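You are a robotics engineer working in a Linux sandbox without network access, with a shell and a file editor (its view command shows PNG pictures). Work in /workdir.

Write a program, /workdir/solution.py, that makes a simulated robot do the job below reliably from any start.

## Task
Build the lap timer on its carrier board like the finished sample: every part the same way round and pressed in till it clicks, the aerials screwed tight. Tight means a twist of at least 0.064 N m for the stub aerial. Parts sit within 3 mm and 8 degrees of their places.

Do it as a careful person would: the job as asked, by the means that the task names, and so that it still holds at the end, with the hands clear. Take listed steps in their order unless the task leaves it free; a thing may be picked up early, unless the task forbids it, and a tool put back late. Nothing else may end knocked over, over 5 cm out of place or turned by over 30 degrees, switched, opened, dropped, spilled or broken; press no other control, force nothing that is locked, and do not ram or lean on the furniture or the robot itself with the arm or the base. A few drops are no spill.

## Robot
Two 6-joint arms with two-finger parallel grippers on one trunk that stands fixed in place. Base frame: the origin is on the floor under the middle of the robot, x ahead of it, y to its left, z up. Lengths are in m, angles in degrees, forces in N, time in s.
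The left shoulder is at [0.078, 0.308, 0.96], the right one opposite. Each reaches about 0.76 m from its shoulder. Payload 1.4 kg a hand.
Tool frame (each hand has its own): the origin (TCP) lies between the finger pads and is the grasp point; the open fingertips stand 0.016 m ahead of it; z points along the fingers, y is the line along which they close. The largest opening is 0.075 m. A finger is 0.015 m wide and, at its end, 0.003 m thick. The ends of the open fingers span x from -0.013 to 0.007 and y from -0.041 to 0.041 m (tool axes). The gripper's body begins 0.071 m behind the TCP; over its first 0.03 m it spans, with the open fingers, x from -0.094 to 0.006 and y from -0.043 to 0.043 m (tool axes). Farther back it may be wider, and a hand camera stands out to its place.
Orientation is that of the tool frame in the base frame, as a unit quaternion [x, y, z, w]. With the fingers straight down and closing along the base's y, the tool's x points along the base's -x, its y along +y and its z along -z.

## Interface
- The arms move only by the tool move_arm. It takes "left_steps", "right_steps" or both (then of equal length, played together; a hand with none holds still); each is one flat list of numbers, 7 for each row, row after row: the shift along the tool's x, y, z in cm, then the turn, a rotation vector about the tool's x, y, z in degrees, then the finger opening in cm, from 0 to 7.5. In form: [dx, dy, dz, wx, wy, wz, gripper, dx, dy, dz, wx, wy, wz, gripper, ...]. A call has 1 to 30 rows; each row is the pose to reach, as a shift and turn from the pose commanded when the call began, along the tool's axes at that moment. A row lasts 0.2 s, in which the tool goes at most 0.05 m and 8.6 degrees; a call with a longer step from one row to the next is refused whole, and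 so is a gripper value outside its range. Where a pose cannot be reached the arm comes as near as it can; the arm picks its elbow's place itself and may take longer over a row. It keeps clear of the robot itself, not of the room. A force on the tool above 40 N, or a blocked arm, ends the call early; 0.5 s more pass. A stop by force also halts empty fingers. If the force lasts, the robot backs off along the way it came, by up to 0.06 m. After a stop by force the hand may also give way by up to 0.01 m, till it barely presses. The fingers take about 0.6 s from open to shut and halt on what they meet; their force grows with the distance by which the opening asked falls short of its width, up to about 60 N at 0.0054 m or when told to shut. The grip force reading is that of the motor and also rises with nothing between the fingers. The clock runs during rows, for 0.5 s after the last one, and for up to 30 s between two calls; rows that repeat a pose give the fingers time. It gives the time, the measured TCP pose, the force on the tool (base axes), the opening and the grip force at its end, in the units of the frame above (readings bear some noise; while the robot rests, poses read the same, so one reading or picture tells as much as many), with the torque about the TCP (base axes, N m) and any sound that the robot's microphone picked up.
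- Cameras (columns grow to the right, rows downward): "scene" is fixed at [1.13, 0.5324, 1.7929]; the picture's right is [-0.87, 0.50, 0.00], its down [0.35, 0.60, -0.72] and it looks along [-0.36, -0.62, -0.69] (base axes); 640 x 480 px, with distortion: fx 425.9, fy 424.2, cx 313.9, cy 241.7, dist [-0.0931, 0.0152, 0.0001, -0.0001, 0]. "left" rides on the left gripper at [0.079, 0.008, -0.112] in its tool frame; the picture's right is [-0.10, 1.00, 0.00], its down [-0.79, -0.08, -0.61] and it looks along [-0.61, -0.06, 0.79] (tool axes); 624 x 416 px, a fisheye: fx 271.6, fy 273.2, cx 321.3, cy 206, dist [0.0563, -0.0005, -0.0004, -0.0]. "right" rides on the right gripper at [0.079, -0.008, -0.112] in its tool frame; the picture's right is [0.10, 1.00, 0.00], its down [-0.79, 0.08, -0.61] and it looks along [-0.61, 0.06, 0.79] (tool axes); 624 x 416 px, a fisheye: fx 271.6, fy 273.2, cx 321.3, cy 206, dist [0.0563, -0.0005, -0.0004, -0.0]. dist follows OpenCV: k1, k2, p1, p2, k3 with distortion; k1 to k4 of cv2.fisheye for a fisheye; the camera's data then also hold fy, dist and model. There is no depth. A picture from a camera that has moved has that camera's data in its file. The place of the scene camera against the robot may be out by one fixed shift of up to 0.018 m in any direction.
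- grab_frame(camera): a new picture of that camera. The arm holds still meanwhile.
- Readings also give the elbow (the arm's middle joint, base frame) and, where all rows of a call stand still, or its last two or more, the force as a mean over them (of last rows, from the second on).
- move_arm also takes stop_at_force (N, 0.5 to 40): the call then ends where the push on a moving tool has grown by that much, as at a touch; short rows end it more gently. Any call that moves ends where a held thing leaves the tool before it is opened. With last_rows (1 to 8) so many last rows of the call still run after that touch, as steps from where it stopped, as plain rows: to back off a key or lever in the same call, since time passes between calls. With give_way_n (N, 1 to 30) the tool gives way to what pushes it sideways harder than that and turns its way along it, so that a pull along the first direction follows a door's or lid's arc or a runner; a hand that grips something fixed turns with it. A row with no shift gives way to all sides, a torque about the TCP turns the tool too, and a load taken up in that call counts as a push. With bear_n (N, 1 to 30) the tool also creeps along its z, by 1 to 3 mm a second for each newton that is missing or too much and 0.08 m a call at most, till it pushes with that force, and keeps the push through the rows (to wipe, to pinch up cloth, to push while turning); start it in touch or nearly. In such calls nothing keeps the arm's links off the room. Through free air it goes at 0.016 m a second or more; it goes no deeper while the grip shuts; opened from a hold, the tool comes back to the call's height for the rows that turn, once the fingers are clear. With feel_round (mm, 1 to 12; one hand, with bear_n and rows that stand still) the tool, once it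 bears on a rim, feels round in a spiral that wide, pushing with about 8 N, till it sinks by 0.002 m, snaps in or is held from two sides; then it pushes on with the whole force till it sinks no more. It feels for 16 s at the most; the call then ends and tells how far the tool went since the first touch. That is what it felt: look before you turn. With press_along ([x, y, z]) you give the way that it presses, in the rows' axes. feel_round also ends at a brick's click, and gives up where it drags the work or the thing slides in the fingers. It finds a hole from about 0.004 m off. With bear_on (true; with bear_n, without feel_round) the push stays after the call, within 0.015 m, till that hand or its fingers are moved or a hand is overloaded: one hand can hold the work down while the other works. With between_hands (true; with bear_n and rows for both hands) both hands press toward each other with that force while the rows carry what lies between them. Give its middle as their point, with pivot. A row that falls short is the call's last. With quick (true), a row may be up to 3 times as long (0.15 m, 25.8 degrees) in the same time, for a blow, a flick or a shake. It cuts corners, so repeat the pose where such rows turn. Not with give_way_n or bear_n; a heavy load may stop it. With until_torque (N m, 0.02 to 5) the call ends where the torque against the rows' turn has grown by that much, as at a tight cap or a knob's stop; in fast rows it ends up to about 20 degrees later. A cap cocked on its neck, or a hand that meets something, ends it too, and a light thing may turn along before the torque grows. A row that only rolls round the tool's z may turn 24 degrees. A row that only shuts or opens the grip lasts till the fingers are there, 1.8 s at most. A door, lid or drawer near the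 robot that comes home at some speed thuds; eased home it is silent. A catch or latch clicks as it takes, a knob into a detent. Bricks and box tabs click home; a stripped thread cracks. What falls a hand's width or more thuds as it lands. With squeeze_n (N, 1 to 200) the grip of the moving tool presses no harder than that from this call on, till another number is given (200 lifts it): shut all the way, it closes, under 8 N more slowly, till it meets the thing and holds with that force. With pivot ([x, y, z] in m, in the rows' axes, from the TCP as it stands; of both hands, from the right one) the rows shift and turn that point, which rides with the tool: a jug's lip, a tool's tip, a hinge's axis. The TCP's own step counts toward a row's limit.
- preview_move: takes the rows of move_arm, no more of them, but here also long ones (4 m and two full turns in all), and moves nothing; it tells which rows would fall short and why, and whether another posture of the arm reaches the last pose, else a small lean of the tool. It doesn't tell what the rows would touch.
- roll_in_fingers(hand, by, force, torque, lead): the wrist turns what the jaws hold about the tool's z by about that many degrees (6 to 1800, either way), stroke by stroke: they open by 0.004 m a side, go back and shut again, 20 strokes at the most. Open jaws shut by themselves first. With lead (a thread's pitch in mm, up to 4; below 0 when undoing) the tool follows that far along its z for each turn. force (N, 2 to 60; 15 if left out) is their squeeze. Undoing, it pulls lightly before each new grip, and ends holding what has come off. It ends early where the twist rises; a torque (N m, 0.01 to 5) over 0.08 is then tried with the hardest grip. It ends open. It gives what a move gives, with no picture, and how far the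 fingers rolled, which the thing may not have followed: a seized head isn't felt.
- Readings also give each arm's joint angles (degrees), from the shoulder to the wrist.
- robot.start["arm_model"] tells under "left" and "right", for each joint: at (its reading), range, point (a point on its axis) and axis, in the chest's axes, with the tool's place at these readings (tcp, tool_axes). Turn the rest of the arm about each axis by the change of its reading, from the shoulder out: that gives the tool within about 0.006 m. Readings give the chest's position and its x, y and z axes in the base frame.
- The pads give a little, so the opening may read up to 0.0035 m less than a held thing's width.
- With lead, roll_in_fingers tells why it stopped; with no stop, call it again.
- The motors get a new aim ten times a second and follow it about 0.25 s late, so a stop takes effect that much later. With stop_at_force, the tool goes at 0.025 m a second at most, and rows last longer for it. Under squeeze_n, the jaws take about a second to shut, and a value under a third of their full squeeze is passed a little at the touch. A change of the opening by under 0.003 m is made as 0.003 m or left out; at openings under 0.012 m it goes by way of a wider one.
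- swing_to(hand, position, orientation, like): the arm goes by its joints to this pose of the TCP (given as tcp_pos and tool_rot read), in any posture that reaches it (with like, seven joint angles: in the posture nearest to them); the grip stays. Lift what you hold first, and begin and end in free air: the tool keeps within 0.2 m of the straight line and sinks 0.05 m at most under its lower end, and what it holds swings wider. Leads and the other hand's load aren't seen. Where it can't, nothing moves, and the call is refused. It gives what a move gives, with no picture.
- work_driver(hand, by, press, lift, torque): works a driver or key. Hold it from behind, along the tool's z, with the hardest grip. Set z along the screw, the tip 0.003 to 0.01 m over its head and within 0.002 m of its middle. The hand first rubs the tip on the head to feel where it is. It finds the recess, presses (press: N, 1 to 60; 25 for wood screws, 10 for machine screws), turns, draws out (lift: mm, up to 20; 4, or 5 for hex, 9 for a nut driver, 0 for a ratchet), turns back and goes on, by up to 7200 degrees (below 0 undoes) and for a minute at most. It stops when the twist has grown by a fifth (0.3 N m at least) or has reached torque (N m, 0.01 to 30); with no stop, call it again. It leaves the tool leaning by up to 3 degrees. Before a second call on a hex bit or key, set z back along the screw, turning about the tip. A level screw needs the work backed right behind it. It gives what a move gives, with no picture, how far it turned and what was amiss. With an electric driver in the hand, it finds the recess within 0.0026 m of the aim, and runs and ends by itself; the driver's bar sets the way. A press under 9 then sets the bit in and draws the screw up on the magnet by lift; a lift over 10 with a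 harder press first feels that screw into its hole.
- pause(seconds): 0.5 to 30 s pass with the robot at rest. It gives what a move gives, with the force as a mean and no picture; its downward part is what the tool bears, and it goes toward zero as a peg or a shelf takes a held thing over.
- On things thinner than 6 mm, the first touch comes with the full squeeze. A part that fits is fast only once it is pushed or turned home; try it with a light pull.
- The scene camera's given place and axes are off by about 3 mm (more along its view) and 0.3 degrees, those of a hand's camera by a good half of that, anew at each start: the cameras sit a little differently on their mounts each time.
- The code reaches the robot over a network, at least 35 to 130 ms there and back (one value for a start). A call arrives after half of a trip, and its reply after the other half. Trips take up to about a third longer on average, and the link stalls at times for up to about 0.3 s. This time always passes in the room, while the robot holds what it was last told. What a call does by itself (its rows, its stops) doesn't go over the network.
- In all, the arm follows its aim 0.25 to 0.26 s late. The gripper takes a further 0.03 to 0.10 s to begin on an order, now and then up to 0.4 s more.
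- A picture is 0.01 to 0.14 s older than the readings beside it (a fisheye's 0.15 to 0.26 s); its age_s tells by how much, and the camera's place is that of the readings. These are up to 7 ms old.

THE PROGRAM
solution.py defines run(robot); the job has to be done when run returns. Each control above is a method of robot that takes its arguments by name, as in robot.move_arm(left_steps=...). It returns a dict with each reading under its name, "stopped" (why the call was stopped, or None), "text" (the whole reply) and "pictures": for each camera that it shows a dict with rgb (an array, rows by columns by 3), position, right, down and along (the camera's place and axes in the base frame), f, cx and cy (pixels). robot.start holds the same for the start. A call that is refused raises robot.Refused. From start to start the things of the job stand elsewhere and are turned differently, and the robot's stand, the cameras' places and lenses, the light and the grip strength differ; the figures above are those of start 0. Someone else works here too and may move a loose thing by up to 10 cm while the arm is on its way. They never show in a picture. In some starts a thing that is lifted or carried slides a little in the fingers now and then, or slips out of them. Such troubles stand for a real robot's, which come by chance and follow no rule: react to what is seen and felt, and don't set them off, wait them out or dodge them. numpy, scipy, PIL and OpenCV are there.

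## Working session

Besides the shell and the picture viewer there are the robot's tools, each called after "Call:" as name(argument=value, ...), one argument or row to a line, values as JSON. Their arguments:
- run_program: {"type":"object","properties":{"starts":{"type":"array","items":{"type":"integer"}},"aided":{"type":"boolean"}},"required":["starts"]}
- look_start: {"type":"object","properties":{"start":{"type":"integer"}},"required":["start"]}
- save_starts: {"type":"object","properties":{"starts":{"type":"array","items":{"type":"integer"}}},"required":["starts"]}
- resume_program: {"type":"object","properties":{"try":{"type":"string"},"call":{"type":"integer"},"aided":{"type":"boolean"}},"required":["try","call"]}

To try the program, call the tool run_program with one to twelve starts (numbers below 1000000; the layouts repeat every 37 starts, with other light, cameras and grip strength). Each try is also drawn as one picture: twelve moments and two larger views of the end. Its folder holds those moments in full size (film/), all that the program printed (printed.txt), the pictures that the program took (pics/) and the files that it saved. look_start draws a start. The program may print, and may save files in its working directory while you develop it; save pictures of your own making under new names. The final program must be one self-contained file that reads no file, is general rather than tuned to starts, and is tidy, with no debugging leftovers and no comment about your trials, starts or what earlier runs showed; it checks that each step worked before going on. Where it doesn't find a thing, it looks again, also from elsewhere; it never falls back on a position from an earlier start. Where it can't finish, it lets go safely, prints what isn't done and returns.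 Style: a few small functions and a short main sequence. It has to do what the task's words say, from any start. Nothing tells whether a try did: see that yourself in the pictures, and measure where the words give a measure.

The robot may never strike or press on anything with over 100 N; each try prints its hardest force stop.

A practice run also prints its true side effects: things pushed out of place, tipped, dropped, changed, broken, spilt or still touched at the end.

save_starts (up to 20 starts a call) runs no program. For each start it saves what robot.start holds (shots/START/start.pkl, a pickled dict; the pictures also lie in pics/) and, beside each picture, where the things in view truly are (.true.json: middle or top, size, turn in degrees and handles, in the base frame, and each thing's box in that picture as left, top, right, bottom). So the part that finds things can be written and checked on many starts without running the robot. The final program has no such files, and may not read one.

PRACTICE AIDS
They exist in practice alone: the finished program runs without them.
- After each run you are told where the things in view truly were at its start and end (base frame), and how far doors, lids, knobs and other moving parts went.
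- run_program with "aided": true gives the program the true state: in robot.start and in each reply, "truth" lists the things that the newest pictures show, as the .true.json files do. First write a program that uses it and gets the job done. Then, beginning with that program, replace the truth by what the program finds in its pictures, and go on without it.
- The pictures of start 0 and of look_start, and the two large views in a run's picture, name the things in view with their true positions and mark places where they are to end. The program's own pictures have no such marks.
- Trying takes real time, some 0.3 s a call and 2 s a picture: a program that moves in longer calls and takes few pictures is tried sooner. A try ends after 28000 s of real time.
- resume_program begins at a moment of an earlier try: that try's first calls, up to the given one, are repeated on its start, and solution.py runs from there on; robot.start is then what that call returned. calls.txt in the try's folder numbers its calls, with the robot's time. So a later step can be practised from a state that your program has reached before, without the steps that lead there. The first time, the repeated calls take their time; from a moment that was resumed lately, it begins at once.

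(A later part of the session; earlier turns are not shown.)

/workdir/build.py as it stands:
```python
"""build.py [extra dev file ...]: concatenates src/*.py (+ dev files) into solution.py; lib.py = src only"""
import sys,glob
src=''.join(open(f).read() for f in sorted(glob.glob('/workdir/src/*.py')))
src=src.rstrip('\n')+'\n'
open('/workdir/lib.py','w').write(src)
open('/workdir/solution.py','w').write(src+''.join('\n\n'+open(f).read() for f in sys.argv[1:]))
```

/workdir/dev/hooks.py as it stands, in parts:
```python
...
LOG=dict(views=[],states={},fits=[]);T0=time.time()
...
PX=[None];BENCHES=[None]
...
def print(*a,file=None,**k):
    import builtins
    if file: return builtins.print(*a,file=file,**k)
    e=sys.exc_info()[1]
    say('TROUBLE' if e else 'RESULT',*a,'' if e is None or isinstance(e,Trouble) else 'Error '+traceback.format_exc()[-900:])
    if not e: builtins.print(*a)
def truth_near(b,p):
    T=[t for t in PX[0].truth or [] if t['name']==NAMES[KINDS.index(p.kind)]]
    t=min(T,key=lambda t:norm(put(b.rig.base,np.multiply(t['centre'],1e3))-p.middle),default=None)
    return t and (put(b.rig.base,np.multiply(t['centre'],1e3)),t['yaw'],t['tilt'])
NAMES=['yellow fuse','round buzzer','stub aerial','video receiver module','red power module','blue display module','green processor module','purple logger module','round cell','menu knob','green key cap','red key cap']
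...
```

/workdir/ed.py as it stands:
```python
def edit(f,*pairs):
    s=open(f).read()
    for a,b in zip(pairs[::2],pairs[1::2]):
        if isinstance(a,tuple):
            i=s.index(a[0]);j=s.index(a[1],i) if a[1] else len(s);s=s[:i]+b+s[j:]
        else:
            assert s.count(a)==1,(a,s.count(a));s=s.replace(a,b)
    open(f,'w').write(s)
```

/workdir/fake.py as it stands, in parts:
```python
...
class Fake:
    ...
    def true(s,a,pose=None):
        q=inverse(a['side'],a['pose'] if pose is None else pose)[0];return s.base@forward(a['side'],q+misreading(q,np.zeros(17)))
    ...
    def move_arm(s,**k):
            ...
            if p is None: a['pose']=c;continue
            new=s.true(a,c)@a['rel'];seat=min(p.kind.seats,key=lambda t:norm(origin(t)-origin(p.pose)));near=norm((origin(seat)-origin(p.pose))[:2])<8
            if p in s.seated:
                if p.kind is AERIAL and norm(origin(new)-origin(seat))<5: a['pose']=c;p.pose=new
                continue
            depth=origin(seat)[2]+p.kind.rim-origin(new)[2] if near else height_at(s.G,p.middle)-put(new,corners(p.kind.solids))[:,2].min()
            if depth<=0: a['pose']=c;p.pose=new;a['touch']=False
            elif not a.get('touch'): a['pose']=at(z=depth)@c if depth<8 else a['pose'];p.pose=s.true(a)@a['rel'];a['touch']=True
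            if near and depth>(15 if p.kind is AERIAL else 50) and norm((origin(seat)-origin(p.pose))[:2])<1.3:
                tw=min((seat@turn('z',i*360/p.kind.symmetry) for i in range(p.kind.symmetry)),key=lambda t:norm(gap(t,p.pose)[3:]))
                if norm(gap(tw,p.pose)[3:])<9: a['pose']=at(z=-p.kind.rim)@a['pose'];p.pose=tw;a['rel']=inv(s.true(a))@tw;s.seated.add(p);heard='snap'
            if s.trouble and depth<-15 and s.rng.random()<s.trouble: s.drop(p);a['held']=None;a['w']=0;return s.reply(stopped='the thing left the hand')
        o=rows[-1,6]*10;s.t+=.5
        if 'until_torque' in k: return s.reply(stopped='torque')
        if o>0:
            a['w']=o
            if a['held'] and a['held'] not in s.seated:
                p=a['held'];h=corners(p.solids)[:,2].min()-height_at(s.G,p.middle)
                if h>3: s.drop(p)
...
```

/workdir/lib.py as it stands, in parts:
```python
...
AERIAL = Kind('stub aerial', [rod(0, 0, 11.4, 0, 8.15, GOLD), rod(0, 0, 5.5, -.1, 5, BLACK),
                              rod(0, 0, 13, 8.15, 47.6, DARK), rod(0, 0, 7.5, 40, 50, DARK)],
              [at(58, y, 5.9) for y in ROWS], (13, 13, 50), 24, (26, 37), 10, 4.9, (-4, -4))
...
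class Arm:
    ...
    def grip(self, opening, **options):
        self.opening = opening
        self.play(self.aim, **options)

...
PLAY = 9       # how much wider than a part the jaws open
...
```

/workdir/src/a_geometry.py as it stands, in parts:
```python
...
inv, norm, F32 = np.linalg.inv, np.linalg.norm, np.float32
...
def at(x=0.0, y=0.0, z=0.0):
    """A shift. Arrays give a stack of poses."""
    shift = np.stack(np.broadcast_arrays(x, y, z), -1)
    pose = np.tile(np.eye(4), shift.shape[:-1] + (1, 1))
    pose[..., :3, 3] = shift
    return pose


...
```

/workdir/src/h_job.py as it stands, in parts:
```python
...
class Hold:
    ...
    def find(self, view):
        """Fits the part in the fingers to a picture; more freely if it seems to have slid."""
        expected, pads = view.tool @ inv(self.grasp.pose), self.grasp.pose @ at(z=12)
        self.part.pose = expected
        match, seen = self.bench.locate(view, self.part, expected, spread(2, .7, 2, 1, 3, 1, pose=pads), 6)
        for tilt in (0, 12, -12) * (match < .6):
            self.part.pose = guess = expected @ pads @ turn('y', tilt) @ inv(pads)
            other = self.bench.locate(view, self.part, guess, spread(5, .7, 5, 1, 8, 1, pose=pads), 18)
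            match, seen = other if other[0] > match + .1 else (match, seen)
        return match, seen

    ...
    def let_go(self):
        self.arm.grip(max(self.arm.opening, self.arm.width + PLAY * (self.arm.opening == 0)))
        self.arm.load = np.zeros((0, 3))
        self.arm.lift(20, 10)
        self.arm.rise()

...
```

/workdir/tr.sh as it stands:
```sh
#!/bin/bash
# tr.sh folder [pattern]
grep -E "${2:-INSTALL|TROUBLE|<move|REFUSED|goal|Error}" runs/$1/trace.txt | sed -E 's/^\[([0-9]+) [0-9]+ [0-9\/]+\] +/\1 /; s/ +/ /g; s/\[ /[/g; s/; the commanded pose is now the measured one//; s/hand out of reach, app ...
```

```bash
cd /workdir && export OMP_NUM_THREADS=1 OPENBLAS_NUM_THREADS=1 && cat > e1.py <<'EOF'
from ed import edit
edit('src/h_job.py',"for tilt in (0, 12, -12) * (match < .6):","for tilt in (0, 12, -12) if match < .6 else ():",
"        self.arm.grip(max(self.arm.opening, self.arm.width + PLAY * (self.arm.opening == 0)))\n","        self.arm.grip(self.arm.opening or min(self.arm.width + PLAY, 75))\n")
edit('dev/hooks.py',"    if not e: builtins.print(*a)\n","    if not e: builtins.print(*a)\n    elif not isinstance(e,(Trouble,PX[0].Refused)):\n        LOG['bugs']=LOG.get('bugs',0)+1\n        if LOG['bugs']>2: raise e\n")
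EOF
python e1.py && python build.py dev/hooks.py && (timeout 570 python fake.py 1 > f1.out 2>&1 & timeout 570 python fake.py 3 0.004 > f3.out 2>&1; wait); tail -n3 f1.out f3.out; ./tr.sh fake1 "TROUBLE|Error|REFUSED|<move|BLOCK|SEARCH|RESULT"| tail -20; ./tr.sh fake3 "TROUBLE|Error|REFUSED|<move|BLOCK|SEARCH|RESULT|INSTALL" | tail -40
```

```text
==> f1.out <==

==> f3.out <==
1536 TROUBLE the stub aerial does not lie as it did 
1625 TROUBLE the aerial did not go onto its stud 
1696 TROUBLE the aerial did not go onto its stud 
1767 TROUBLE the aerial did not go onto its stud 
1783 <move_arm> {'heard': 'snap'}
1953 <move_arm> {'stopped': 'torque'}
2046 TROUBLE the aerial did not go onto its stud 
2093 <move_arm> {'heard': 'snap'}
2160 <move_arm> {'stopped': 'torque'}
2168 TROUBLE the stub aerial is not where it was 
2168 SEARCH stub aerial 1
2218 TROUBLE no loose stub aerial was found 
2268 <move_arm> {'heard': 'snap'}
2347 TROUBLE the video receiver did not go into its socket 
2423 TROUBLE the video receiver did not go into its socket 
2498 TROUBLE the video receiver did not go into its socket 
2574 TROUBLE the video receiver did not go into its socket 
2649 TROUBLE the video receiver did not go into its socket 
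2725 TROUBLE the video receiver did not go into its socket 
2801 TROUBLE the video receiver did not go into its socket 
752 <move_arm> {'stopped': 'the thing left the hand'}
763 TROUBLE the hand does not hold the buzzer squarely 
838 TROUBLE the buzzer did not go into its socket 
914 TROUBLE the buzzer did not go into its socket 
989 TROUBLE the buzzer did not go into its socket 
1012 <move_arm> {'heard': 'snap'}
1015 INSTALL stub aerial [58. -27. 5.9]
1088 TROUBLE the aerial did not go onto its stud 
1091 BLOCKER stub aerial [50.6 -22.3 6.4] yaw 0 tilt 90 q0.97 16.019797801971436
1198 TROUBLE the aerial did not go onto its stud 
1269 TROUBLE the aerial did not go onto its stud 
1340 TROUBLE the aerial did not go onto its stud 
1349 TROUBLE the stub aerial does not lie as it did 
1363 <move_arm> {'stopped': 'the thing left the hand'}
1367 TROUBLE the hand does not hold the stub aerial squarely 
1369 BLOCKER stub aerial [57.4 -26.1 17.2] yaw 0 tilt 90 q0.74 22.669504642486572
1474 TROUBLE the aerial did not go onto its stud 
1513 <move_arm> {'stopped': 'the thing left the hand'}
1517 TROUBLE the hand does not hold the stub aerial squarely 
1517 INSTALL stub aerial [58. 27. 5.9]
1605 TROUBLE the aerial did not go onto its stud 
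1676 TROUBLE the aerial did not go onto its stud 
1685 TROUBLE the stub aerial does not lie as it did 
1698 <move_arm> {'stopped': 'the thing left the hand'}
1702 TROUBLE the left arm was stopped on its way 
1773 TROUBLE the aerial did not go onto its stud 
1844 TROUBLE the aerial did not go onto its stud 
1915 TROUBLE the aerial did not go onto its stud 
1925 TROUBLE the hand does not hold the stub aerial squarely 
1961 <move_arm> {'heard': 'snap'}
2063 <move_arm> {'stopped': 'torque'}
2067 INSTALL stub aerial [58. -81. 5.9]
2156 TROUBLE the aerial did not go onto its stud 
2227 TROUBLE the aerial did not go onto its stud 
2299 TROUBLE the aerial did not go onto its stud 
2311 <move_arm> {'stopped': 'the thing left the hand'}
2315 TROUBLE the left arm was stopped on its way 
2405 TROUBLE the aerial did not go onto its stud 
2472 <move_arm> {'stopped': 'the thing left the hand'}
2477 TROUBLE the aerial did not go onto its stud 
```

```bash
cd /workdir && ./tr.sh fake1 "." 200 | sed -n '30,75p'
```

```text
40 locate v18 m1.00 moved [-0. 0.2 0. -0. -0. 0.4] reg [-118.5 -197.6 0.1 0. -0. -30.4]
40 locate v18 m1.00 moved [-0.1 0.2 0.2 -0. -0. -0. ] reg [-118.5 -197.6 0.1 0. -0. -30.4]
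40 locate v18 m1.00 moved [0. 0.3 0.1 -0. 0. -0.1] reg [-118.5 -197.6 0.1 0. -0. -30.4]
40 scan v18 [-110. 30. 0.] ['cell', 'video rec', 'video rec', 'green key', 'stub aeri']
40 locate v18 m1.00 moved [0.8 0. -0.7 0.1 0.2 0.1] reg [-82.9 -75.5 -0.7 2.1 7.7 -12.9]
40 locate v18 m1.00 moved [0.1 -0. -0.2 0.1 -0.1 0. ] reg [-82.9 -75.5 -0.7 2.1 7.7 -12.9]
40 locate v18 m1.00 moved [2.3 1.8 0.1 0. 0. -3.9] reg [-82.9 -75.5 -0.7 2.1 7.7 -12.9]
40 locate v18 m1.00 moved [-0.4 -0.3 -0. 0. -0. 0.8] reg [-82.9 -75.5 -0.7 2.1 7.7 -12.9]
40 locate v18 m1.00 moved [0.1 0.1 0.1 0. 0. 0. ] reg [-82.9 -75.5 -0.7 2.1 7.7 -12.9]
40 locate v18 m1.00 moved [0.5 -0. 0.1 0. 0. 1. ] reg [-82.9 -75.5 -0.7 2.1 7.7 -12.9]
40 locate v18 m1.00 moved [2.5 1.7 0. 0. 0. -3.9] reg [-82.9 -75.5 -0.7 2.1 7.7 -12.9]
40 locate v18 m1.00 moved [-0.4 -1.1 -0. -0. 0. -0.8] reg [-82.9 -75.5 -0.7 2.1 7.7 -12.9]
40 scan v18 [-90. 160. 0.] ['cell', 'cell', 'red key c', 'stub aeri', 'menu knob']
40 locate v18 m1.00 moved [0.7 -0.3 -0.5 0.1 0.3 -0.2] reg [-72.6 52.1 -0.2 0.7 8.1 5.6]
40 locate v18 m0.99 moved [-0.5 0.5 0. -0. -0. 0.1] reg [-72.6 52.1 -0.2 0.7 8.1 5.6]
40 locate v18 m0.99 moved [-0.3 0. 0. 0. -0. -0.1] reg [-72.6 52.1 -0.2 0.7 8.1 5.6]
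40 locate v18 m1.00 moved [0.5 0.4 0. 0. 0. 1.2] reg [-72.6 52.1 -0.2 0.7 8.1 5.6]
40 locate v18 m0.98 moved [-0.7 -0.4 0.1 -0. 0. 1.8] reg [-72.6 52.1 -0.2 0.7 8.1 5.6]
40 locate v18 m1.00 moved [0.4 0.8 0.2 -0. -0.1 0. ] reg [-72.6 52.1 -0.2 0.7 8.1 5.6]
40 scan v18 [-80. 280. 0.] ['cell', 'menu knob', 'red key c', 'stub aeri', 'stub aeri']
40 locate v18 m1.00 moved [-0.1 -0.3 -1.3 0.1 0.3 0. ] reg [-0.3 1.4 -1. -0.1 -0.1 -0. ]
40 locate v18 m1.00 moved [0.3 0.2 -1.2 0.1 0.3 -0. ] reg [-0.3 1.4 -1. -0.1 -0.1 -0. ]
40 locate v18 m1.00 moved [-0.5 0.1 -0.1 -0. 0. -1.4] reg [-0.3 1.4 -1. -0.1 -0.1 -0. ]
40 locate v18 m1.00 moved [-0.1 -0.3 -0.3 -0.1 0. -0. ] reg [-0.3 1.4 -1. -0.1 -0.1 -0. ]
40 scan v18 [10. 230. 0.] ['cell', 'red key c', 'stub aeri']
40 INSTALL fuse [58. 54. 0.]
43 locate v19 m1.00 moved [0. -0.1 0.1 -0. -0.1 -0.1] reg [0.1 0.1 0.1 0. 0. 0. ]
43 locate v19 m1.00 moved [0.8 -0.2 0.1 -0.1 0. 2.4] reg [0.1 0.1 0.1 0. 0. 0. ]
43 locate v19 m1.00 moved [-0.5 0.2 0.1 -0.1 0. 0.7] reg [0.1 0.1 0.1 0. 0. 0. ]
43 scan v19 [15.5 -160.9 -5.6] ['processor [68.9 -153.1 -4. ] yaw -29 tilt 0 q0.86', 'fuse [15.9 -161. -5.5] yaw 84 tilt 90 q0.88']
43 take fuse [15.9 -161. -5.5] yaw 84 tilt 90 q0.88 right p-0 y84 l0 cost 15.2
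45 lower 12 0 [1.4 -1.1 3.1] lag [-2.6 -3.4 -1.3 1.6 -2.5 -2.9]
46 locate v20 m1.00 moved [0.2 -0. 0. 0. -0. 0.4] reg [0.1 0.1 0.2 -0.1 0.1 0.1]
47 lower 26 0 [0. -0. -0.] lag [-2.7 -3.3 -1.6 1.8 -2.9 -3. ]
50 FREE True 13.0
52 locate v21 m1.00 moved [-0.1 -0.1 0.3 -0.5 0.2 -0.2] reg None
52 taken w12.6 slip [-0. -0. 0.1 0.1 -0.3 -0.1]
52 goal stage (array([-100. , -385.3, 0.4]), 'p0 y-120 l0', 'slack 21')
54 lower 12 0 [1. -1.4 2.6] lag [-2.5 -2.7 -2.7 2.8 -2.2 -2.2]
55 lower 16 1 [0.1 0. -4.9] lag [-2.5 -2.7 -2.7 2.8 -2.2 -2.2]
60 locate v22 m1.00 moved [0.1 -0.2 -0.2 -0.1 -0.4 -0. ] reg None
60 locate v22 m1.00 moved [-0.1 -0.2 0.1 0. -0. 0.1] reg None
60 scan v22 [-105. -394. 0.4] ['fuse [-105.1 -394.2 0.5] yaw -120 tilt 90 q0.93']
60 take fuse [-105.1 -394.2 0.5] yaw -120 tilt 90 q0.93 right p-35 y-120 l0 cost 6.9
62 lower 12 0 [0.9 -2.1 2.8] lag [-2.8 -2.3 -3.3 3.5 -2.8 -2.9]
63 locate v23 m1.00 moved [0.4 0.5 0.1 -0. -0. -0.1] reg None
```

```bash
cd /workdir && ./tr.sh fake1 "take|goal|AT|ON|HOOKED|PUSH|FREE|TROUB" 200 | sed -n '8,45p'
```

```text
69 goal SEAT ('p55 y-0 l0', 'slack 32')
72 AT [-2.9 3.6 9.1 -6.1 5.8 -0. ] raw [-2.5 3.7 9. -6. 5.7 -0. ] slip [-0.1 0.1 0. 0. 0.3 -0. ] m0.98 
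75 ON [-3.8 1.4 7.2 -6.2 6.5 0.1] raw [-1.6 1.5 6.8 -6.2 6.4 0.1] slip [-1.1 0.2 1.7 0. 0.3 -0.1] m0.98 want z7.8
79 HOOKED [1. 1.] [0. 0.] [-6.7 -4.8 7.2 -6.6 7.2 0.2]
80 PUSH 21 False [-6.7 -4.8 7.2 -6.6 7.2 0.2]
81 PUSH 28 False [-6.7 -4.8 7.2 -6.6 7.2 0.2]
83 FREE True 13.0
86 AT [-1.7 -1.5 9.3 5.9 5.7 -0.1] raw [-0.2 -1.4 9. 5.9 5.3 -0.2] slip [-1. 0.2 1.6 0. 0.8 -0.1] m0.98 
89 ON [-2.9 -3.8 7.4 5.7 6.4 0. ] raw [-0.3 -3.6 6.9 5.7 6.2 0. ] slip [-1.6 0.3 2.5 0.1 0.9 -0.1] m0.98 want z7.8
93 HOOKED [1. -1.] [2. 0.1] [-5.2 -0.5 7.4 5.1 7.2 0.1]
94 PUSH 21 False [-5.2 -0.5 7.4 5.1 7.2 0.1]
95 PUSH 28 False [-5.2 -0.5 7.4 5.1 7.2 0.1]
97 FREE True 13.0
100 AT [-1.9 3.7 9.2 -6. 5.7 -0.1] raw [-0. 3.7 8.8 -6. 5.5 -0.1] slip [-1.5 0.3 2.3 0.1 1.2 -0.2] m0.98 
103 ON [-2.4 1.5 7.6 -6.2 6.4 0.1] raw [0.1 1.6 7. -6.2 6.5 0.1] slip [-1.8 0.3 2.9 0.1 1.2 -0.2] m0.98 want z7.8
107 HOOKED [1. 1.] [-2. -0.1] [-8.4 -4.9 7.6 -6.6 7. 0.3]
108 PUSH 21 False [-8.4 -4.9 7.6 -6.6 7. 0.3]
109 PUSH 28 False [-8.4 -4.9 7.6 -6.6 7. 0.3]
111 FREE True 13.0
114 AT [-1.6 -1.5 9.2 5.9 5.7 -0.1] raw [0.5 -1.3 8.8 6. 5.4 -0.1] slip [-1.7 0.3 2.6 0.2 1.6 -0.2] m0.98 
117 ON [-2.3 -3.8 7.6 5.6 6.4 0. ] raw [0.3 -3.7 7.1 5.6 6.4 0. ] slip [-1.9 0.3 3. 0.2 1.6 -0.2] m0.98 want z7.8
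121 HOOKED [1. -1.] [0. 0.] [-7.2 -0.6 7.6 5.2 7.2 0. ]
122 PUSH 21 False [-7.2 -0.6 7.6 5.2 7.2 0. ]
123 PUSH 28 False [-7.2 -0.6 7.6 5.2 7.2 0. ]
125 FREE True 13.0
125 ABANDON w12.6 [46.8 51.7 43.5]
127 FREE True 13.0
127 goal stage (array([-110. , 225. , -1.6]), 'p55 y30 l0', 'slack 11')
133 TROUBLE the fuse did not go into its socket 
136 take fuse [-108.4 227.2 8.6] yaw 30 tilt 1 q0.78 left p-20 y-60 l-1 cost 2.2
143 FREE True 13.0
145 taken w10.8 slip [0.2 -0. -0.4 0. -0.1 -0.1]
145 goal SEAT ('p-20 y90 l0', 'slack 10')
148 AT [-4.2 -0.8 9.1 6.3 -5.7 0. ] raw [-4.1 -0.6 8.5 6.3 -5.7 0. ] slip [0.2 -0. -0.5 -0. -0.1 -0.1] m1.00 
151 ON [-4. 1.5 7.8 6.2 -5.7 -0.1] raw [-3.8 2. 6.3 6.1 -5.8 -0.1] slip [-0.3 -0.1 0.4 -0.1 -0.2 -0.1] m1.00 want z7.9
155 HOOKED [-1. -1.] [0. 0.] [-0.4 4.9 7.7 6.7 -5.3 -0. ]
156 PUSH 21 False [-0.4 4.9 7.7 6.7 -5.3 -0. ]
157 PUSH 28 False [-0.4 4.9 7.7 6.7 -5.3 -0. ]
```

```bash
cd /workdir && export OMP_NUM_THREADS=1 OPENBLAS_NUM_THREADS=1 && cat > e1.py <<'EOF'
from ed import edit
edit('fake.py',"[:2])<1.3:","[:2])<8 and s.rng.random()<.12:","[3:])<9:","[3:])<16:","a['pose']=at(z=-p.kind.rim)@a['pose'];p.pose=tw;a['rel']=inv(s.true(a))@tw;","a['pose']=inv(s.base)@tw@inv(p.pose)@s.base@a['pose'];p.pose=tw;a['rel']=inv(s.true(a))@tw;","(15 if p.kind is AERIAL else 50)","(10 if p.kind is AERIAL else 40)")
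EOF
python e1.py && (timeout 570 python fake.py 1 > f1.out 2>&1 & timeout 570 python fake.py 3 0.004 > f3.out 2>&1; wait); tail -n3 f1.out f3.out; ./tr.sh fake1 "TROUBLE|Error|REFUSED|BLOCK|SEARCH|RESULT"| tail -20; echo; ./tr.sh fake3 "TROUBLE|Error|REFUSED|left the|BLOCK|SEARCH|RESULT|INSTALL" | tail -40
```

```text
==> f1.out <==
The lap timer is built.
FAKE 1 seated 19 sim time 1541 cpu 168 []

==> f3.out <==
The lap timer is built.
FAKE 3 seated 19 sim time 1634 cpu 199 []
680 TROUBLE the hand does not hold the power module squarely 
757 TROUBLE the hand does not hold the processor squarely 
767 TROUBLE the hand does not hold the processor squarely 
777 TROUBLE the hand does not hold the processor squarely 
787 TROUBLE the hand does not hold the processor squarely 
958 RESULT The lap timer is built. 

40 INSTALL fuse [58. 54. 0.]
84 INSTALL buzzer [58. -54. 0.]
110 INSTALL stub aerial [58. -27. 5.9]
222 INSTALL stub aerial [58. 27. 5.9]
332 INSTALL stub aerial [58. -81. 5.9]
441 INSTALL stub aerial [58. 81. 5.9]
550 INSTALL video receiver [30. -27. 0.]
577 INSTALL video receiver [30. 27. 0.]
602 INSTALL video receiver [30. -81. 0.]
646 INSTALL video receiver [30. 81. 0.]
690 INSTALL power module [-10. -93. 0.]
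701 TROUBLE the hand does not hold the power module squarely 
711 TROUBLE the hand does not hold the power module squarely 
721 TROUBLE the hand does not hold the power module squarely 
751 TROUBLE the hand does not hold the power module squarely 
761 TROUBLE the hand does not hold the power module squarely 
772 TROUBLE the hand does not hold the power module squarely 
782 TROUBLE the hand does not hold the power module squarely 
793 TROUBLE the hand does not hold the power module squarely 
818 INSTALL display [-10. -44. 0.]
828 TROUBLE the hand does not hold the display squarely 
855 INSTALL processor [-32. 4. 0.]
880 INSTALL logger [-32. 4. 8.1]
905 INSTALL cell [-14. 100.5 10.8]
926 INSTALL cell [-50. 100.5 10.8]
946 INSTALL menu knob [-50. -93. 8.]
971 INSTALL green key cap [-50. -61. 4.8]
996 INSTALL red key cap [-50. -32. 4.8]
1023 RESULT The lap timer is built. 
```

```bash
cd /workdir && export OMP_NUM_THREADS=1 OPENBLAS_NUM_THREADS=1 && echo "PATIENCE=2400" > dev/short.py && python build.py dev/hooks.py dev/short.py && python -c "import solution"
```

```text
(no output)
```

Call:
run_program(
  starts=[37,38,76,114,153,191,231,269,310,349,393,434],
  aided=true,
)

```text
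start 37: the program ran to its end; ended at 2497 s after 1288 calls; force stops 1, the hardest at 40 N; side effects: none; picture: runs/028_start37/film.png
truly, at the start (base frame, m): video receiver module middle [0.507, -0.145, 0.771], turned 28.0 degrees; video receiver module middle [0.426, 0.006, 0.768], turned -177.0 degrees; video receiver module middle [0.583, -0.153, 0.768], turned 126.0 degrees; video receiver module middle [0.465, -0.397, 0.774], turned 52.0 degrees; green processor module middle [0.55, -0.213, 0.768], turned -11.0 degrees; purple logger module middle [0.461, -0.184, 0.773], turned -2.0 degrees; blue display module middle [0.434, -0.229, 0.773], turned -92.0 degrees; red power module middle [0.416, -0.044, 0.768], turned -1.0 degrees; round buzzer middle [0.464, -0.509, 0.769], turned 47.0 degrees; yellow fuse middle [0.45, -0.455, 0.766], turned 82.0 degrees; round cell middle [0.521, 0.313, 0.779], turned 47.0 degrees; round cell middle [0.46, 0.175, 0.779], turned -179.0 degrees; stub aerial middle [0.588, 0.158, 0.776], turned 50.0 degrees; stub aerial middle [0.381, 0.19, 0.766], turned -131.0 degrees; stub aerial middle [0.521, 0.12, 0.766], turned -91.0 degrees; stub aerial middle [0.438, 0.123, 0.766], turned -144.0 degrees
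truly, at the end (base frame, m): video receiver module middle [0.575, -0.082, 0.779], turned -89.0 degrees; video receiver module middle [0.571, 0.08, 0.779], turned -89.0 degrees; video receiver module middle [0.572, 0.027, 0.779], turned -89.0 degrees; video receiver module middle [0.574, -0.028, 0.779], turned -89.0 degrees; green processor module middle [0.55, -0.213, 0.768], turned -11.0 degrees; purple logger module middle [0.461, -0.184, 0.773], turned -2.0 degrees; blue display module middle [0.527, -0.046, 0.778], turned -89.0 degrees; red power module middle [0.535, -0.095, 0.78], turned -88.0 degrees; round buzzer middle [0.602, -0.054, 0.78], turned 94.0 degrees; round cell middle [0.521, 0.313, 0.779], turned 47.0 degrees; round cell middle [0.46, 0.175, 0.779], turned -179.0 degrees; stub aerial middle [0.603, -0.081, 0.801], turned -87.0 degrees; stub aerial middle [0.601, -0.027, 0.801], turned -118.0 degrees; stub aerial middle [0.599, 0.081, 0.801], turned -7.0 degrees; stub aerial middle [0.6, 0.027, 0.801], turned 122.0 degrees; red key cap middle [0.447, 0.063, 0.765], turned 76.0 degrees
Not done: processor not fitted, logger not fitted, cell not fitted, cell not fitted, menu knob not fitted, green key cap not fitted, red key cap not fitted, display not proved fast

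start 38: the simulator could not run this start; take another

start 76: the program ran to its end; ended at 2556 s after 1141 calls; force stops 0; side effects: none; picture: runs/028_start76/film.png
truly, at the start (base frame, m): video receiver module middle [0.507, -0.204, 0.768], turned 145.0 degrees; video receiver module middle [0.288, -0.39, 0.768], turned -101.0 degrees; video receiver module middle [0.292, -0.294, 0.768], turned 169.0 degrees; video receiver module middle [0.341, -0.064, 0.768], turned 101.0 degrees; green processor module middle [0.367, -0.479, 0.774], turned -88.0 degrees; purple logger module middle [0.376, -0.332, 0.773], turned -114.0 degrees; blue display module middle [0.352, -0.256, 0.773], turned 35.0 degrees; red power module middle [0.293, -0.466, 0.768], turned 99.0 degrees; round buzzer middle [0.311, -0.537, 0.769], turned -158.0 degrees; yellow fuse middle [0.351, -0.523, 0.766], turned -32.0 degrees; round cell middle [0.435, 0.185, 0.781], turned -90.0 degrees; round cell middle [0.399, 0.264, 0.779], turned 168.0 degrees; stub aerial middle [0.326, 0.087, 0.772], turned -166.0 degrees; stub aerial middle [0.432, 0.124, 0.776], turned -140.0 degrees; stub aerial middle [0.297, 0.153, 0.766], turned 91.0 degrees; stub aerial middle [0.468, 0.229, 0.776], turned -109.0 degrees
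truly, at the end (base frame, m): video receiver module middle [0.478, -0.13, 0.779], turned -90.0 degrees; video receiver module middle [0.478, -0.076, 0.779], turned -90.0 degrees; video receiver module middle [0.477, 0.032, 0.779], turned -90.0 degrees; video receiver module middle [0.478, -0.022, 0.779], turned -90.0 degrees; green processor module middle [0.416, -0.046, 0.779], turned -89.0 degrees; purple logger module middle [0.345, -0.441, 0.773], turned 59.0 degrees; blue display module middle [0.438, -0.094, 0.779], turned -89.0 degrees; red power module middle [0.438, -0.142, 0.78], turned -90.0 degrees; round buzzer middle [0.506, -0.103, 0.78], turned 92.0 degrees; yellow fuse middle [0.505, 0.005, 0.781], turned 89.0 degrees; round cell middle [0.435, 0.185, 0.781], turned -90.0 degrees; round cell middle [0.399, 0.264, 0.779], turned 168.0 degrees; stub aerial middle [0.506, -0.13, 0.801], turned -9.0 degrees; stub aerial middle [0.506, -0.076, 0.801], turned -57.0 degrees; stub aerial middle [0.505, 0.032, 0.801], turned -119.0 degrees; stub aerial middle [0.506, -0.022, 0.801], turned -60.0 degrees
Not done: logger not fitted, cell not fitted, cell not fitted, menu knob not fitted, green key cap not fitted, red key cap not fitted

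start 114: the program ran to its end; ended at 2404 s after 1109 calls; force stops 1, the hardest at 40 N; side effects: none; picture: runs/028_start114/film.png
truly, at the start (base frame, m): video receiver module middle [0.415, -0.304, 0.774], turned 77.0 degrees; video receiver module middle [0.481, -0.082, 0.774], turned -109.0 degrees; video receiver module middle [0.528, -0.06, 0.768], turned -31.0 degrees; video receiver module middle [0.367, 0.216, 0.768], turned 17.0 degrees; green processor module middle [0.408, -0.446, 0.768], turned -134.0 degrees; purple logger module middle [0.577, -0.06, 0.767], turned -16.0 degrees; blue display module middle [0.376, -0.036, 0.767], turned -93.0 degrees; red power module middle [0.36, -0.184, 0.773], turned 105.0 degrees; round buzzer middle [0.413, -0.363, 0.769], turned -140.0 degrees; yellow fuse middle [0.387, -0.131, 0.772], turned -152.0 degrees; round cell middle [0.517, 0.263, 0.779], turned 44.0 degrees; round cell middle [0.501, 0.408, 0.779], turned 177.0 degrees; stub aerial middle [0.416, 0.288, 0.776], turned 154.0 degrees; stub aerial middle [0.424, 0.344, 0.778], turned 129.0 degrees; stub aerial middle [0.465, 0.336, 0.776], turned -168.0 degrees; stub aerial middle [0.376, 0.1, 0.766], turned 156.0 degrees
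truly, at the end (base frame, m): video receiver module middle [0.527, 0.125, 0.779], turned -91.0 degrees; video receiver module middle [0.526, 0.071, 0.779], turned -91.0 degrees; video receiver module middle [0.526, 0.017, 0.779], turned -91.0 degrees; video receiver module middle [0.528, 0.179, 0.779], turned -91.0 degrees; green processor module middle [0.465, 0.102, 0.779], turned -90.0 degrees; purple logger module middle [0.56, -0.069, 0.767], turned -13.0 degrees; blue display module middle [0.487, 0.054, 0.779], turned -90.0 degrees; red power module middle [0.486, 0.005, 0.78], turned -91.0 degrees; round buzzer middle [0.554, 0.044, 0.78], turned -93.0 degrees; yellow fuse middle [0.555, 0.152, 0.781], turned -90.0 degrees; round cell middle [0.517, 0.263, 0.779], turned 44.0 degrees; round cell middle [0.501, 0.408, 0.779], turned 177.0 degrees; stub aerial middle [0.555, 0.125, 0.801], turned -163.0 degrees; stub aerial middle [0.554, 0.017, 0.801], turned -16.0 degrees; stub aerial middle [0.556, 0.179, 0.801], turned -165.0 degrees; stub aerial middle [0.555, 0.071, 0.801], turned -160.0 degrees
Not done: logger not fitted, cell not fitted, cell not fitted, menu knob not fitted, green key cap not fitted, red key cap not fitted

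start 153: the program ran to its end; ended at 2453 s after 1143 calls; force stops 0; side effects: none; picture: runs/028_start153/film.png
truly, at the start (base frame, m): video receiver module middle [0.52, -0.006, 0.768], turned 108.0 degrees; video receiver module middle [0.359, -0.154, 0.771], turned 79.0 degrees; video receiver module middle [0.351, -0.202, 0.77], turned -173.0 degrees; video receiver module middle [0.377, -0.053, 0.774], turned 23.0 degrees; green processor module middle [0.457, -0.136, 0.774], turned -94.0 degrees; purple logger module middle [0.354, -0.279, 0.77], turned 121.0 degrees; blue display module middle [0.412, -0.325, 0.767], turned -44.0 degrees; red power module middle [0.392, 0.124, 0.768], turned -20.0 degrees; round buzzer middle [0.393, 0.047, 0.769], turned -40.0 degrees; yellow fuse middle [0.417, -0.27, 0.772], turned 82.0 degrees; round cell middle [0.386, 0.469, 0.779], turned 139.0 degrees; round cell middle [0.492, 0.468, 0.779], turned -173.0 degrees; stub aerial middle [0.328, 0.379, 0.767], turned 6.0 degrees; stub aerial middle [0.364, 0.291, 0.766], turned -103.0 degrees; stub aerial middle [0.433, 0.281, 0.771], turned 52.0 degrees; stub aerial middle [0.507, 0.361, 0.776], turned -9.0 degrees
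truly, at the end (base frame, m): video receiver module middle [0.531, 0.177, 0.779], turned -89.0 degrees; video receiver module middle [0.53, 0.231, 0.779], turned -90.0 degrees; video receiver module middle [0.531, 0.069, 0.779], turned -90.0 degrees; video receiver module middle [0.531, 0.123, 0.779], turned -90.0 degrees; green processor module middle [0.468, 0.154, 0.779], turned -89.0 degrees; purple logger module middle [0.484, 0.155, 0.787], turned -89.0 degrees; blue display module middle [0.491, 0.106, 0.778], turned -90.0 degrees; red power module middle [0.491, 0.057, 0.779], turned -91.0 degrees; round buzzer middle [0.559, 0.096, 0.78], turned -1.0 degrees; yellow fuse middle [0.558, 0.204, 0.783], turned -90.0 degrees; round cell middle [0.486, 0.218, 0.782], turned -90.0 degrees; round cell middle [0.45, 0.218, 0.782], turned -90.0 degrees; stub aerial middle [0.559, 0.123, 0.801], turned -88.0 degrees; stub aerial middle [0.558, 0.231, 0.801], turned -162.0 degrees; stub aerial middle [0.559, 0.069, 0.801], turned 78.0 degrees; stub aerial middle [0.559, 0.177, 0.801], turned -132.0 degrees
Not done: menu knob not fitted, green key cap not fitted, red key cap not fitted, logger not proved fast

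start 191: the program ran to its end; ended at 2412 s after 1105 calls; force stops 0; side effects: none; picture: runs/028_start191/film.png
truly, at the start (base frame, m): video receiver module middle [0.356, 0.107, 0.768], turned -59.0 degrees; video receiver module middle [0.413, -0.422, 0.768], turned -105.0 degrees; video receiver module middle [0.339, -0.253, 0.768], turned 24.0 degrees; video receiver module middle [0.367, -0.079, 0.774], turned -130.0 degrees; green processor module middle [0.409, -0.222, 0.774], turned 98.0 degrees; purple logger module middle [0.501, -0.126, 0.767], turned -136.0 degrees; blue display module middle [0.463, -0.247, 0.773], turned -91.0 degrees; red power module middle [0.364, -0.002, 0.768], turned -104.0 degrees; round buzzer middle [0.531, -0.054, 0.769], turned 6.0 degrees; yellow fuse middle [0.421, -0.283, 0.772], turned -52.0 degrees; round cell middle [0.485, 0.335, 0.781], turned -90.0 degrees; round cell middle [0.407, 0.384, 0.779], turned -95.0 degrees; stub aerial middle [0.34, 0.242, 0.766], turned -69.0 degrees; stub aerial middle [0.437, 0.266, 0.776], turned 169.0 degrees; stub aerial middle [0.466, 0.393, 0.776], turned -8.0 degrees; stub aerial middle [0.545, 0.334, 0.776], turned -60.0 degrees
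truly, at the end (base frame, m): video receiver module middle [0.53, 0.127, 0.779], turned -89.0 degrees; video receiver module middle [0.53, 0.019, 0.779], turned -90.0 degrees; video receiver module middle [0.53, 0.181, 0.779], turned -90.0 degrees; video receiver module middle [0.53, 0.073, 0.779], turned -91.0 degrees; green processor module middle [0.468, 0.104, 0.779], turned -90.0 degrees; purple logger module middle [0.468, 0.104, 0.787], turned -90.0 degrees; blue display module middle [0.49, 0.056, 0.779], turned -91.0 degrees; red power module middle [0.49, 0.007, 0.779], turned -91.0 degrees; round buzzer middle [0.558, 0.046, 0.78], turned 88.0 degrees; yellow fuse middle [0.558, 0.154, 0.781], turned -90.0 degrees; round cell middle [0.485, 0.335, 0.781], turned -90.0 degrees; round cell middle [0.486, 0.168, 0.782], turned -90.0 degrees; stub aerial middle [0.558, 0.073, 0.801], turned -126.0 degrees; stub aerial middle [0.558, 0.127, 0.801], turned -117.0 degrees; stub aerial middle [0.558, 0.181, 0.801], turned 17.0 degrees; stub aerial middle [0.558, 0.019, 0.801], turned -164.0 degrees
Not done: cell not fitted, menu knob not fitted, green key cap not fitted, red key cap not fitted

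start 231: the program ran to its end; ended at 2443 s after 1181 calls; force stops 0; side effects: none; picture: runs/028_start231/film.png
truly, at the start (base frame, m): video receiver module middle [0.308, 0.031, 0.768], turned 141.0 degrees; video receiver module middle [0.414, -0.097, 0.774], turned -131.0 degrees; video receiver module middle [0.343, -0.228, 0.774], turned -22.0 degrees; video receiver module middle [0.298, -0.419, 0.768], turned -122.0 degrees; green processor module middle [0.31, 0.095, 0.768], turned -67.0 degrees; purple logger module middle [0.353, 0.026, 0.767], turned -3.0 degrees; blue display module middle [0.373, -0.376, 0.767], turned -100.0 degrees; red power module middle [0.289, -0.204, 0.768], turned 37.0 degrees; round buzzer middle [0.468, -0.07, 0.769], turned 0.0 degrees; yellow fuse middle [0.298, -0.298, 0.768], turned 102.0 degrees; round cell middle [0.322, 0.2, 0.769], turned 24.0 degrees; round cell middle [0.43, 0.259, 0.779], turned -179.0 degrees; stub aerial middle [0.381, 0.392, 0.776], turned -132.0 degrees; stub aerial middle [0.303, 0.156, 0.766], turned -50.0 degrees; stub aerial middle [0.365, 0.334, 0.778], turned 159.0 degrees; stub aerial middle [0.459, 0.325, 0.778], turned 2.0 degrees
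truly, at the end (base frame, m): video receiver module middle [0.474, 0.069, 0.779], turned -92.0 degrees; video receiver module middle [0.476, 0.123, 0.779], turned -93.0 degrees; video receiver module middle [0.472, 0.015, 0.779], turned -92.0 degrees; video receiver module middle [0.478, 0.177, 0.779], turned -92.0 degrees; green processor module middle [0.413, 0.102, 0.78], turned -92.0 degrees; purple logger module middle [0.413, 0.102, 0.789], turned -92.0 degrees; blue display module middle [0.433, 0.053, 0.779], turned -92.0 degrees; red power module middle [0.432, 0.004, 0.779], turned -92.0 degrees; yellow fuse middle [0.505, 0.149, 0.781], turned 88.0 degrees; round cell middle [0.433, 0.166, 0.782], turned -92.0 degrees; round cell middle [0.43, 0.259, 0.779], turned -179.0 degrees; stub aerial middle [0.504, 0.122, 0.801], turned -106.0 degrees; stub aerial middle [0.502, 0.068, 0.801], turned -76.0 degrees; stub aerial middle [0.36, -0.172, 0.773], turned -94.0 degrees; red key cap middle [0.451, 0.293, 0.775], turned -99.0 degrees; menu knob middle [0.302, 0.399, 0.768], turned 170.0 degrees
Not done: buzzer not fitted, stub aerial not fitted, cell not fitted, menu knob not fitted, green key cap not fitted, red key cap not fitted, logger not proved fast

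start 269: the simulator could not run this start; take another

start 310: the program did not end by itself; ended at 1548 s after 771 calls; force stops 0; side effects: lt aerial1 is still touched; picture: runs/028_start310/film.png
truly, at the start (base frame, m): video receiver module middle [0.487, -0.195, 0.768], turned -165.0 degrees; video receiver module middle [0.709, -0.101, 0.768], turned 142.0 degrees; video receiver module middle [0.534, 0.058, 0.768], turned 101.0 degrees; video receiver module middle [0.496, 0.108, 0.768], turned 56.0 degrees; green processor module middle [0.484, -0.057, 0.768], turned -175.0 degrees; purple logger module middle [0.56, -0.266, 0.773], turned 50.0 degrees; blue display module middle [0.487, -0.293, 0.767], turned -86.0 degrees; red power module middle [0.655, -0.17, 0.768], turned -67.0 degrees; round buzzer middle [0.51, -0.421, 0.769], turned -25.0 degrees; yellow fuse middle [0.543, -0.49, 0.766], turned -159.0 degrees; round cell middle [0.551, 0.23, 0.779], turned -170.0 degrees; round cell middle [0.584, 0.362, 0.779], turned -91.0 degrees; stub aerial middle [0.669, 0.296, 0.776], turned -33.0 degrees; stub aerial middle [0.529, 0.188, 0.766], turned -103.0 degrees; stub aerial middle [0.546, 0.12, 0.766], turned 103.0 degrees; stub aerial middle [0.536, -0.028, 0.766], turned -132.0 degrees
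truly, at the end (base frame, m): video receiver module middle [0.487, -0.195, 0.768], turned -165.0 degrees; video receiver module middle [0.709, -0.101, 0.768], turned 142.0 degrees; video receiver module middle [0.534, 0.058, 0.768], turned 101.0 degrees; video receiver module middle [0.496, 0.108, 0.768], turned 56.0 degrees; green processor module middle [0.485, -0.059, 0.768], turned -175.0 degrees; purple logger module middle [0.561, -0.266, 0.773], turned 50.0 degrees; blue display module middle [0.487, -0.293, 0.767], turned -86.0 degrees; red power module middle [0.655, -0.17, 0.768], turned -67.0 degrees; round buzzer middle [0.549, -0.347, 0.775], turned -102.0 degrees; yellow fuse middle [0.693, 0.108, 0.781], turned 89.0 degrees; round cell middle [0.552, 0.229, 0.779], turned -170.0 degrees; round cell middle [0.584, 0.362, 0.779], turned -91.0 degrees; stub aerial middle [0.67, -0.003, 0.784], turned 176.0 degrees; stub aerial middle [0.688, 0.08, 0.808], turned -152.0 degrees; stub aerial middle [0.546, 0.12, 0.766], turned 103.0 degrees; stub aerial middle [0.691, 0.027, 0.801], turned -27.0 degrees

start 349: the program ran to its end; ended at 2414 s after 863 calls; force stops 0; side effects: none; picture: runs/028_start349/film.png
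truly, at the start (base frame, m): video receiver module middle [0.463, 0.089, 0.768], turned 177.0 degrees; video receiver module middle [0.474, -0.017, 0.768], turned 120.0 degrees; video receiver module middle [0.491, -0.078, 0.774], turned -90.0 degrees; video receiver module middle [0.633, -0.046, 0.768], turned 145.0 degrees; green processor module middle [0.541, -0.061, 0.771], turned -163.0 degrees; purple logger module middle [0.484, 0.043, 0.767], turned 9.0 degrees; blue display module middle [0.473, -0.394, 0.767], turned -8.0 degrees; red power module middle [0.437, -0.262, 0.77], turned 10.0 degrees; round buzzer middle [0.489, -0.157, 0.775], turned 18.0 degrees; yellow fuse middle [0.598, -0.093, 0.769], turned -125.0 degrees; round cell middle [0.674, 0.259, 0.778], turned 13.0 degrees; round cell middle [0.467, 0.188, 0.769], turned 72.0 degrees; stub aerial middle [0.472, 0.257, 0.776], turned 57.0 degrees; stub aerial middle [0.667, 0.299, 0.776], turned 84.0 degrees; stub aerial middle [0.436, 0.389, 0.766], turned 149.0 degrees; stub aerial middle [0.589, 0.261, 0.776], turned 20.0 degrees
truly, at the end (base frame, m): video receiver module middle [0.465, 0.088, 0.768], turned 178.0 degrees; video receiver module middle [0.497, -0.004, 0.768], turned 119.0 degrees; video receiver module middle [0.492, -0.079, 0.774], turned -90.0 degrees; video receiver module middle [0.633, -0.046, 0.768], turned 145.0 degrees; green processor module middle [0.541, -0.062, 0.771], turned -163.0 degrees; purple logger module middle [0.484, 0.043, 0.767], turned 9.0 degrees; blue display module middle [0.473, -0.394, 0.767], turned -8.0 degrees; red power module middle [0.437, -0.262, 0.77], turned 10.0 degrees; round buzzer middle [0.687, 0.07, 0.78], turned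 -171.0 degrees; yellow fuse middle [0.599, -0.094, 0.769], turned -126.0 degrees; round cell middle [0.674, 0.259, 0.778], turned 13.0 degrees; round cell middle [0.467, 0.188, 0.769], turned 72.0 degrees; stub aerial middle [0.505, 0.158, 0.767], turned 151.0 degrees; stub aerial middle [0.676, 0.15, 0.804], turned 138.0 degrees; stub aerial middle [0.66, 0.06, 0.778], turned 14.0 degrees; stub aerial middle [0.684, 0.096, 0.803], turned -6.0 degrees
Not done: fuse not fitted, stub aerial not fitted, stub aerial not fitted, stub aerial not fitted, stub aerial not fitted, video receiver not fitted, video receiver not fitted, video receiver not fitted, video receiver not fitted, power module not fitted, display not fitted, processor not fitted, logger not fitted, cell not fitted, cell not fitted, menu knob not fitted, green key cap not fitted, red key cap not fitted

start 393: the simulator could not run this start; take another

start 434: the program ran to its end; ended at 2517 s after 1101 calls; force stops 0; side effects: none; picture: runs/028_start434/film.png
truly, at the start (base frame, m): video receiver module middle [0.356, -0.017, 0.768], turned 125.0 degrees; video receiver module middle [0.381, 0.047, 0.768], turned 147.0 degrees; video receiver module middle [0.378, 0.107, 0.768], turned -145.0 degrees; video receiver module middle [0.418, -0.385, 0.768], turned -53.0 degrees; green processor module middle [0.389, -0.303, 0.774], turned -102.0 degrees; purple logger module middle [0.351, -0.392, 0.767], turned 12.0 degrees; blue display module middle [0.367, -0.081, 0.773], turned 65.0 degrees; red power module middle [0.564, -0.046, 0.768], turned -37.0 degrees; round buzzer middle [0.388, -0.174, 0.775], turned -141.0 degrees; yellow fuse middle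 [0.466, -0.085, 0.772], turned -170.0 degrees; round cell middle [0.435, 0.469, 0.749], turned 175.0 degrees; round cell middle [0.434, 0.252, 0.779], turned -27.0 degrees; stub aerial middle [0.427, 0.402, 0.776], turned 113.0 degrees; stub aerial middle [0.41, 0.282, 0.776], turned -83.0 degrees; stub aerial middle [0.45, 0.322, 0.778], turned -95.0 degrees; stub aerial middle [0.401, 0.149, 0.766], turned -94.0 degrees
truly, at the end (base frame, m): video receiver module middle [0.518, 0.133, 0.779], turned -89.0 degrees; video receiver module middle [0.52, 0.079, 0.779], turned -89.0 degrees; video receiver module middle [0.521, 0.025, 0.779], turned -89.0 degrees; video receiver module middle [0.431, -0.092, 0.774], turned -89.0 degrees; green processor module middle [0.392, -0.304, 0.774], turned -102.0 degrees; purple logger module middle [0.351, -0.392, 0.767], turned 12.0 degrees; blue display module middle [0.369, -0.082, 0.773], turned 66.0 degrees; red power module middle [0.564, -0.046, 0.768], turned -37.0 degrees; round buzzer middle [0.548, 0.053, 0.78], turned -90.0 degrees; yellow fuse middle [0.546, 0.161, 0.781], turned 91.0 degrees; round cell middle [0.435, 0.469, 0.749], turned 175.0 degrees; round cell middle [0.434, 0.251, 0.779], turned -27.0 degrees; stub aerial middle [0.546, 0.134, 0.801], turned -90.0 degrees; stub aerial middle [0.549, 0.026, 0.801], turned 15.0 degrees; stub aerial middle [0.545, 0.188, 0.801], turned -89.0 degrees; stub aerial middle [0.548, 0.08, 0.801], turned -162.0 degrees
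Not done: stub aerial not fitted, video receiver not fitted, power module not fitted, display not fitted, processor not fitted, logger not fitted, cell not fitted, cell not fitted, menu knob not fitted, green key cap not fitted, red key cap not fitted
```

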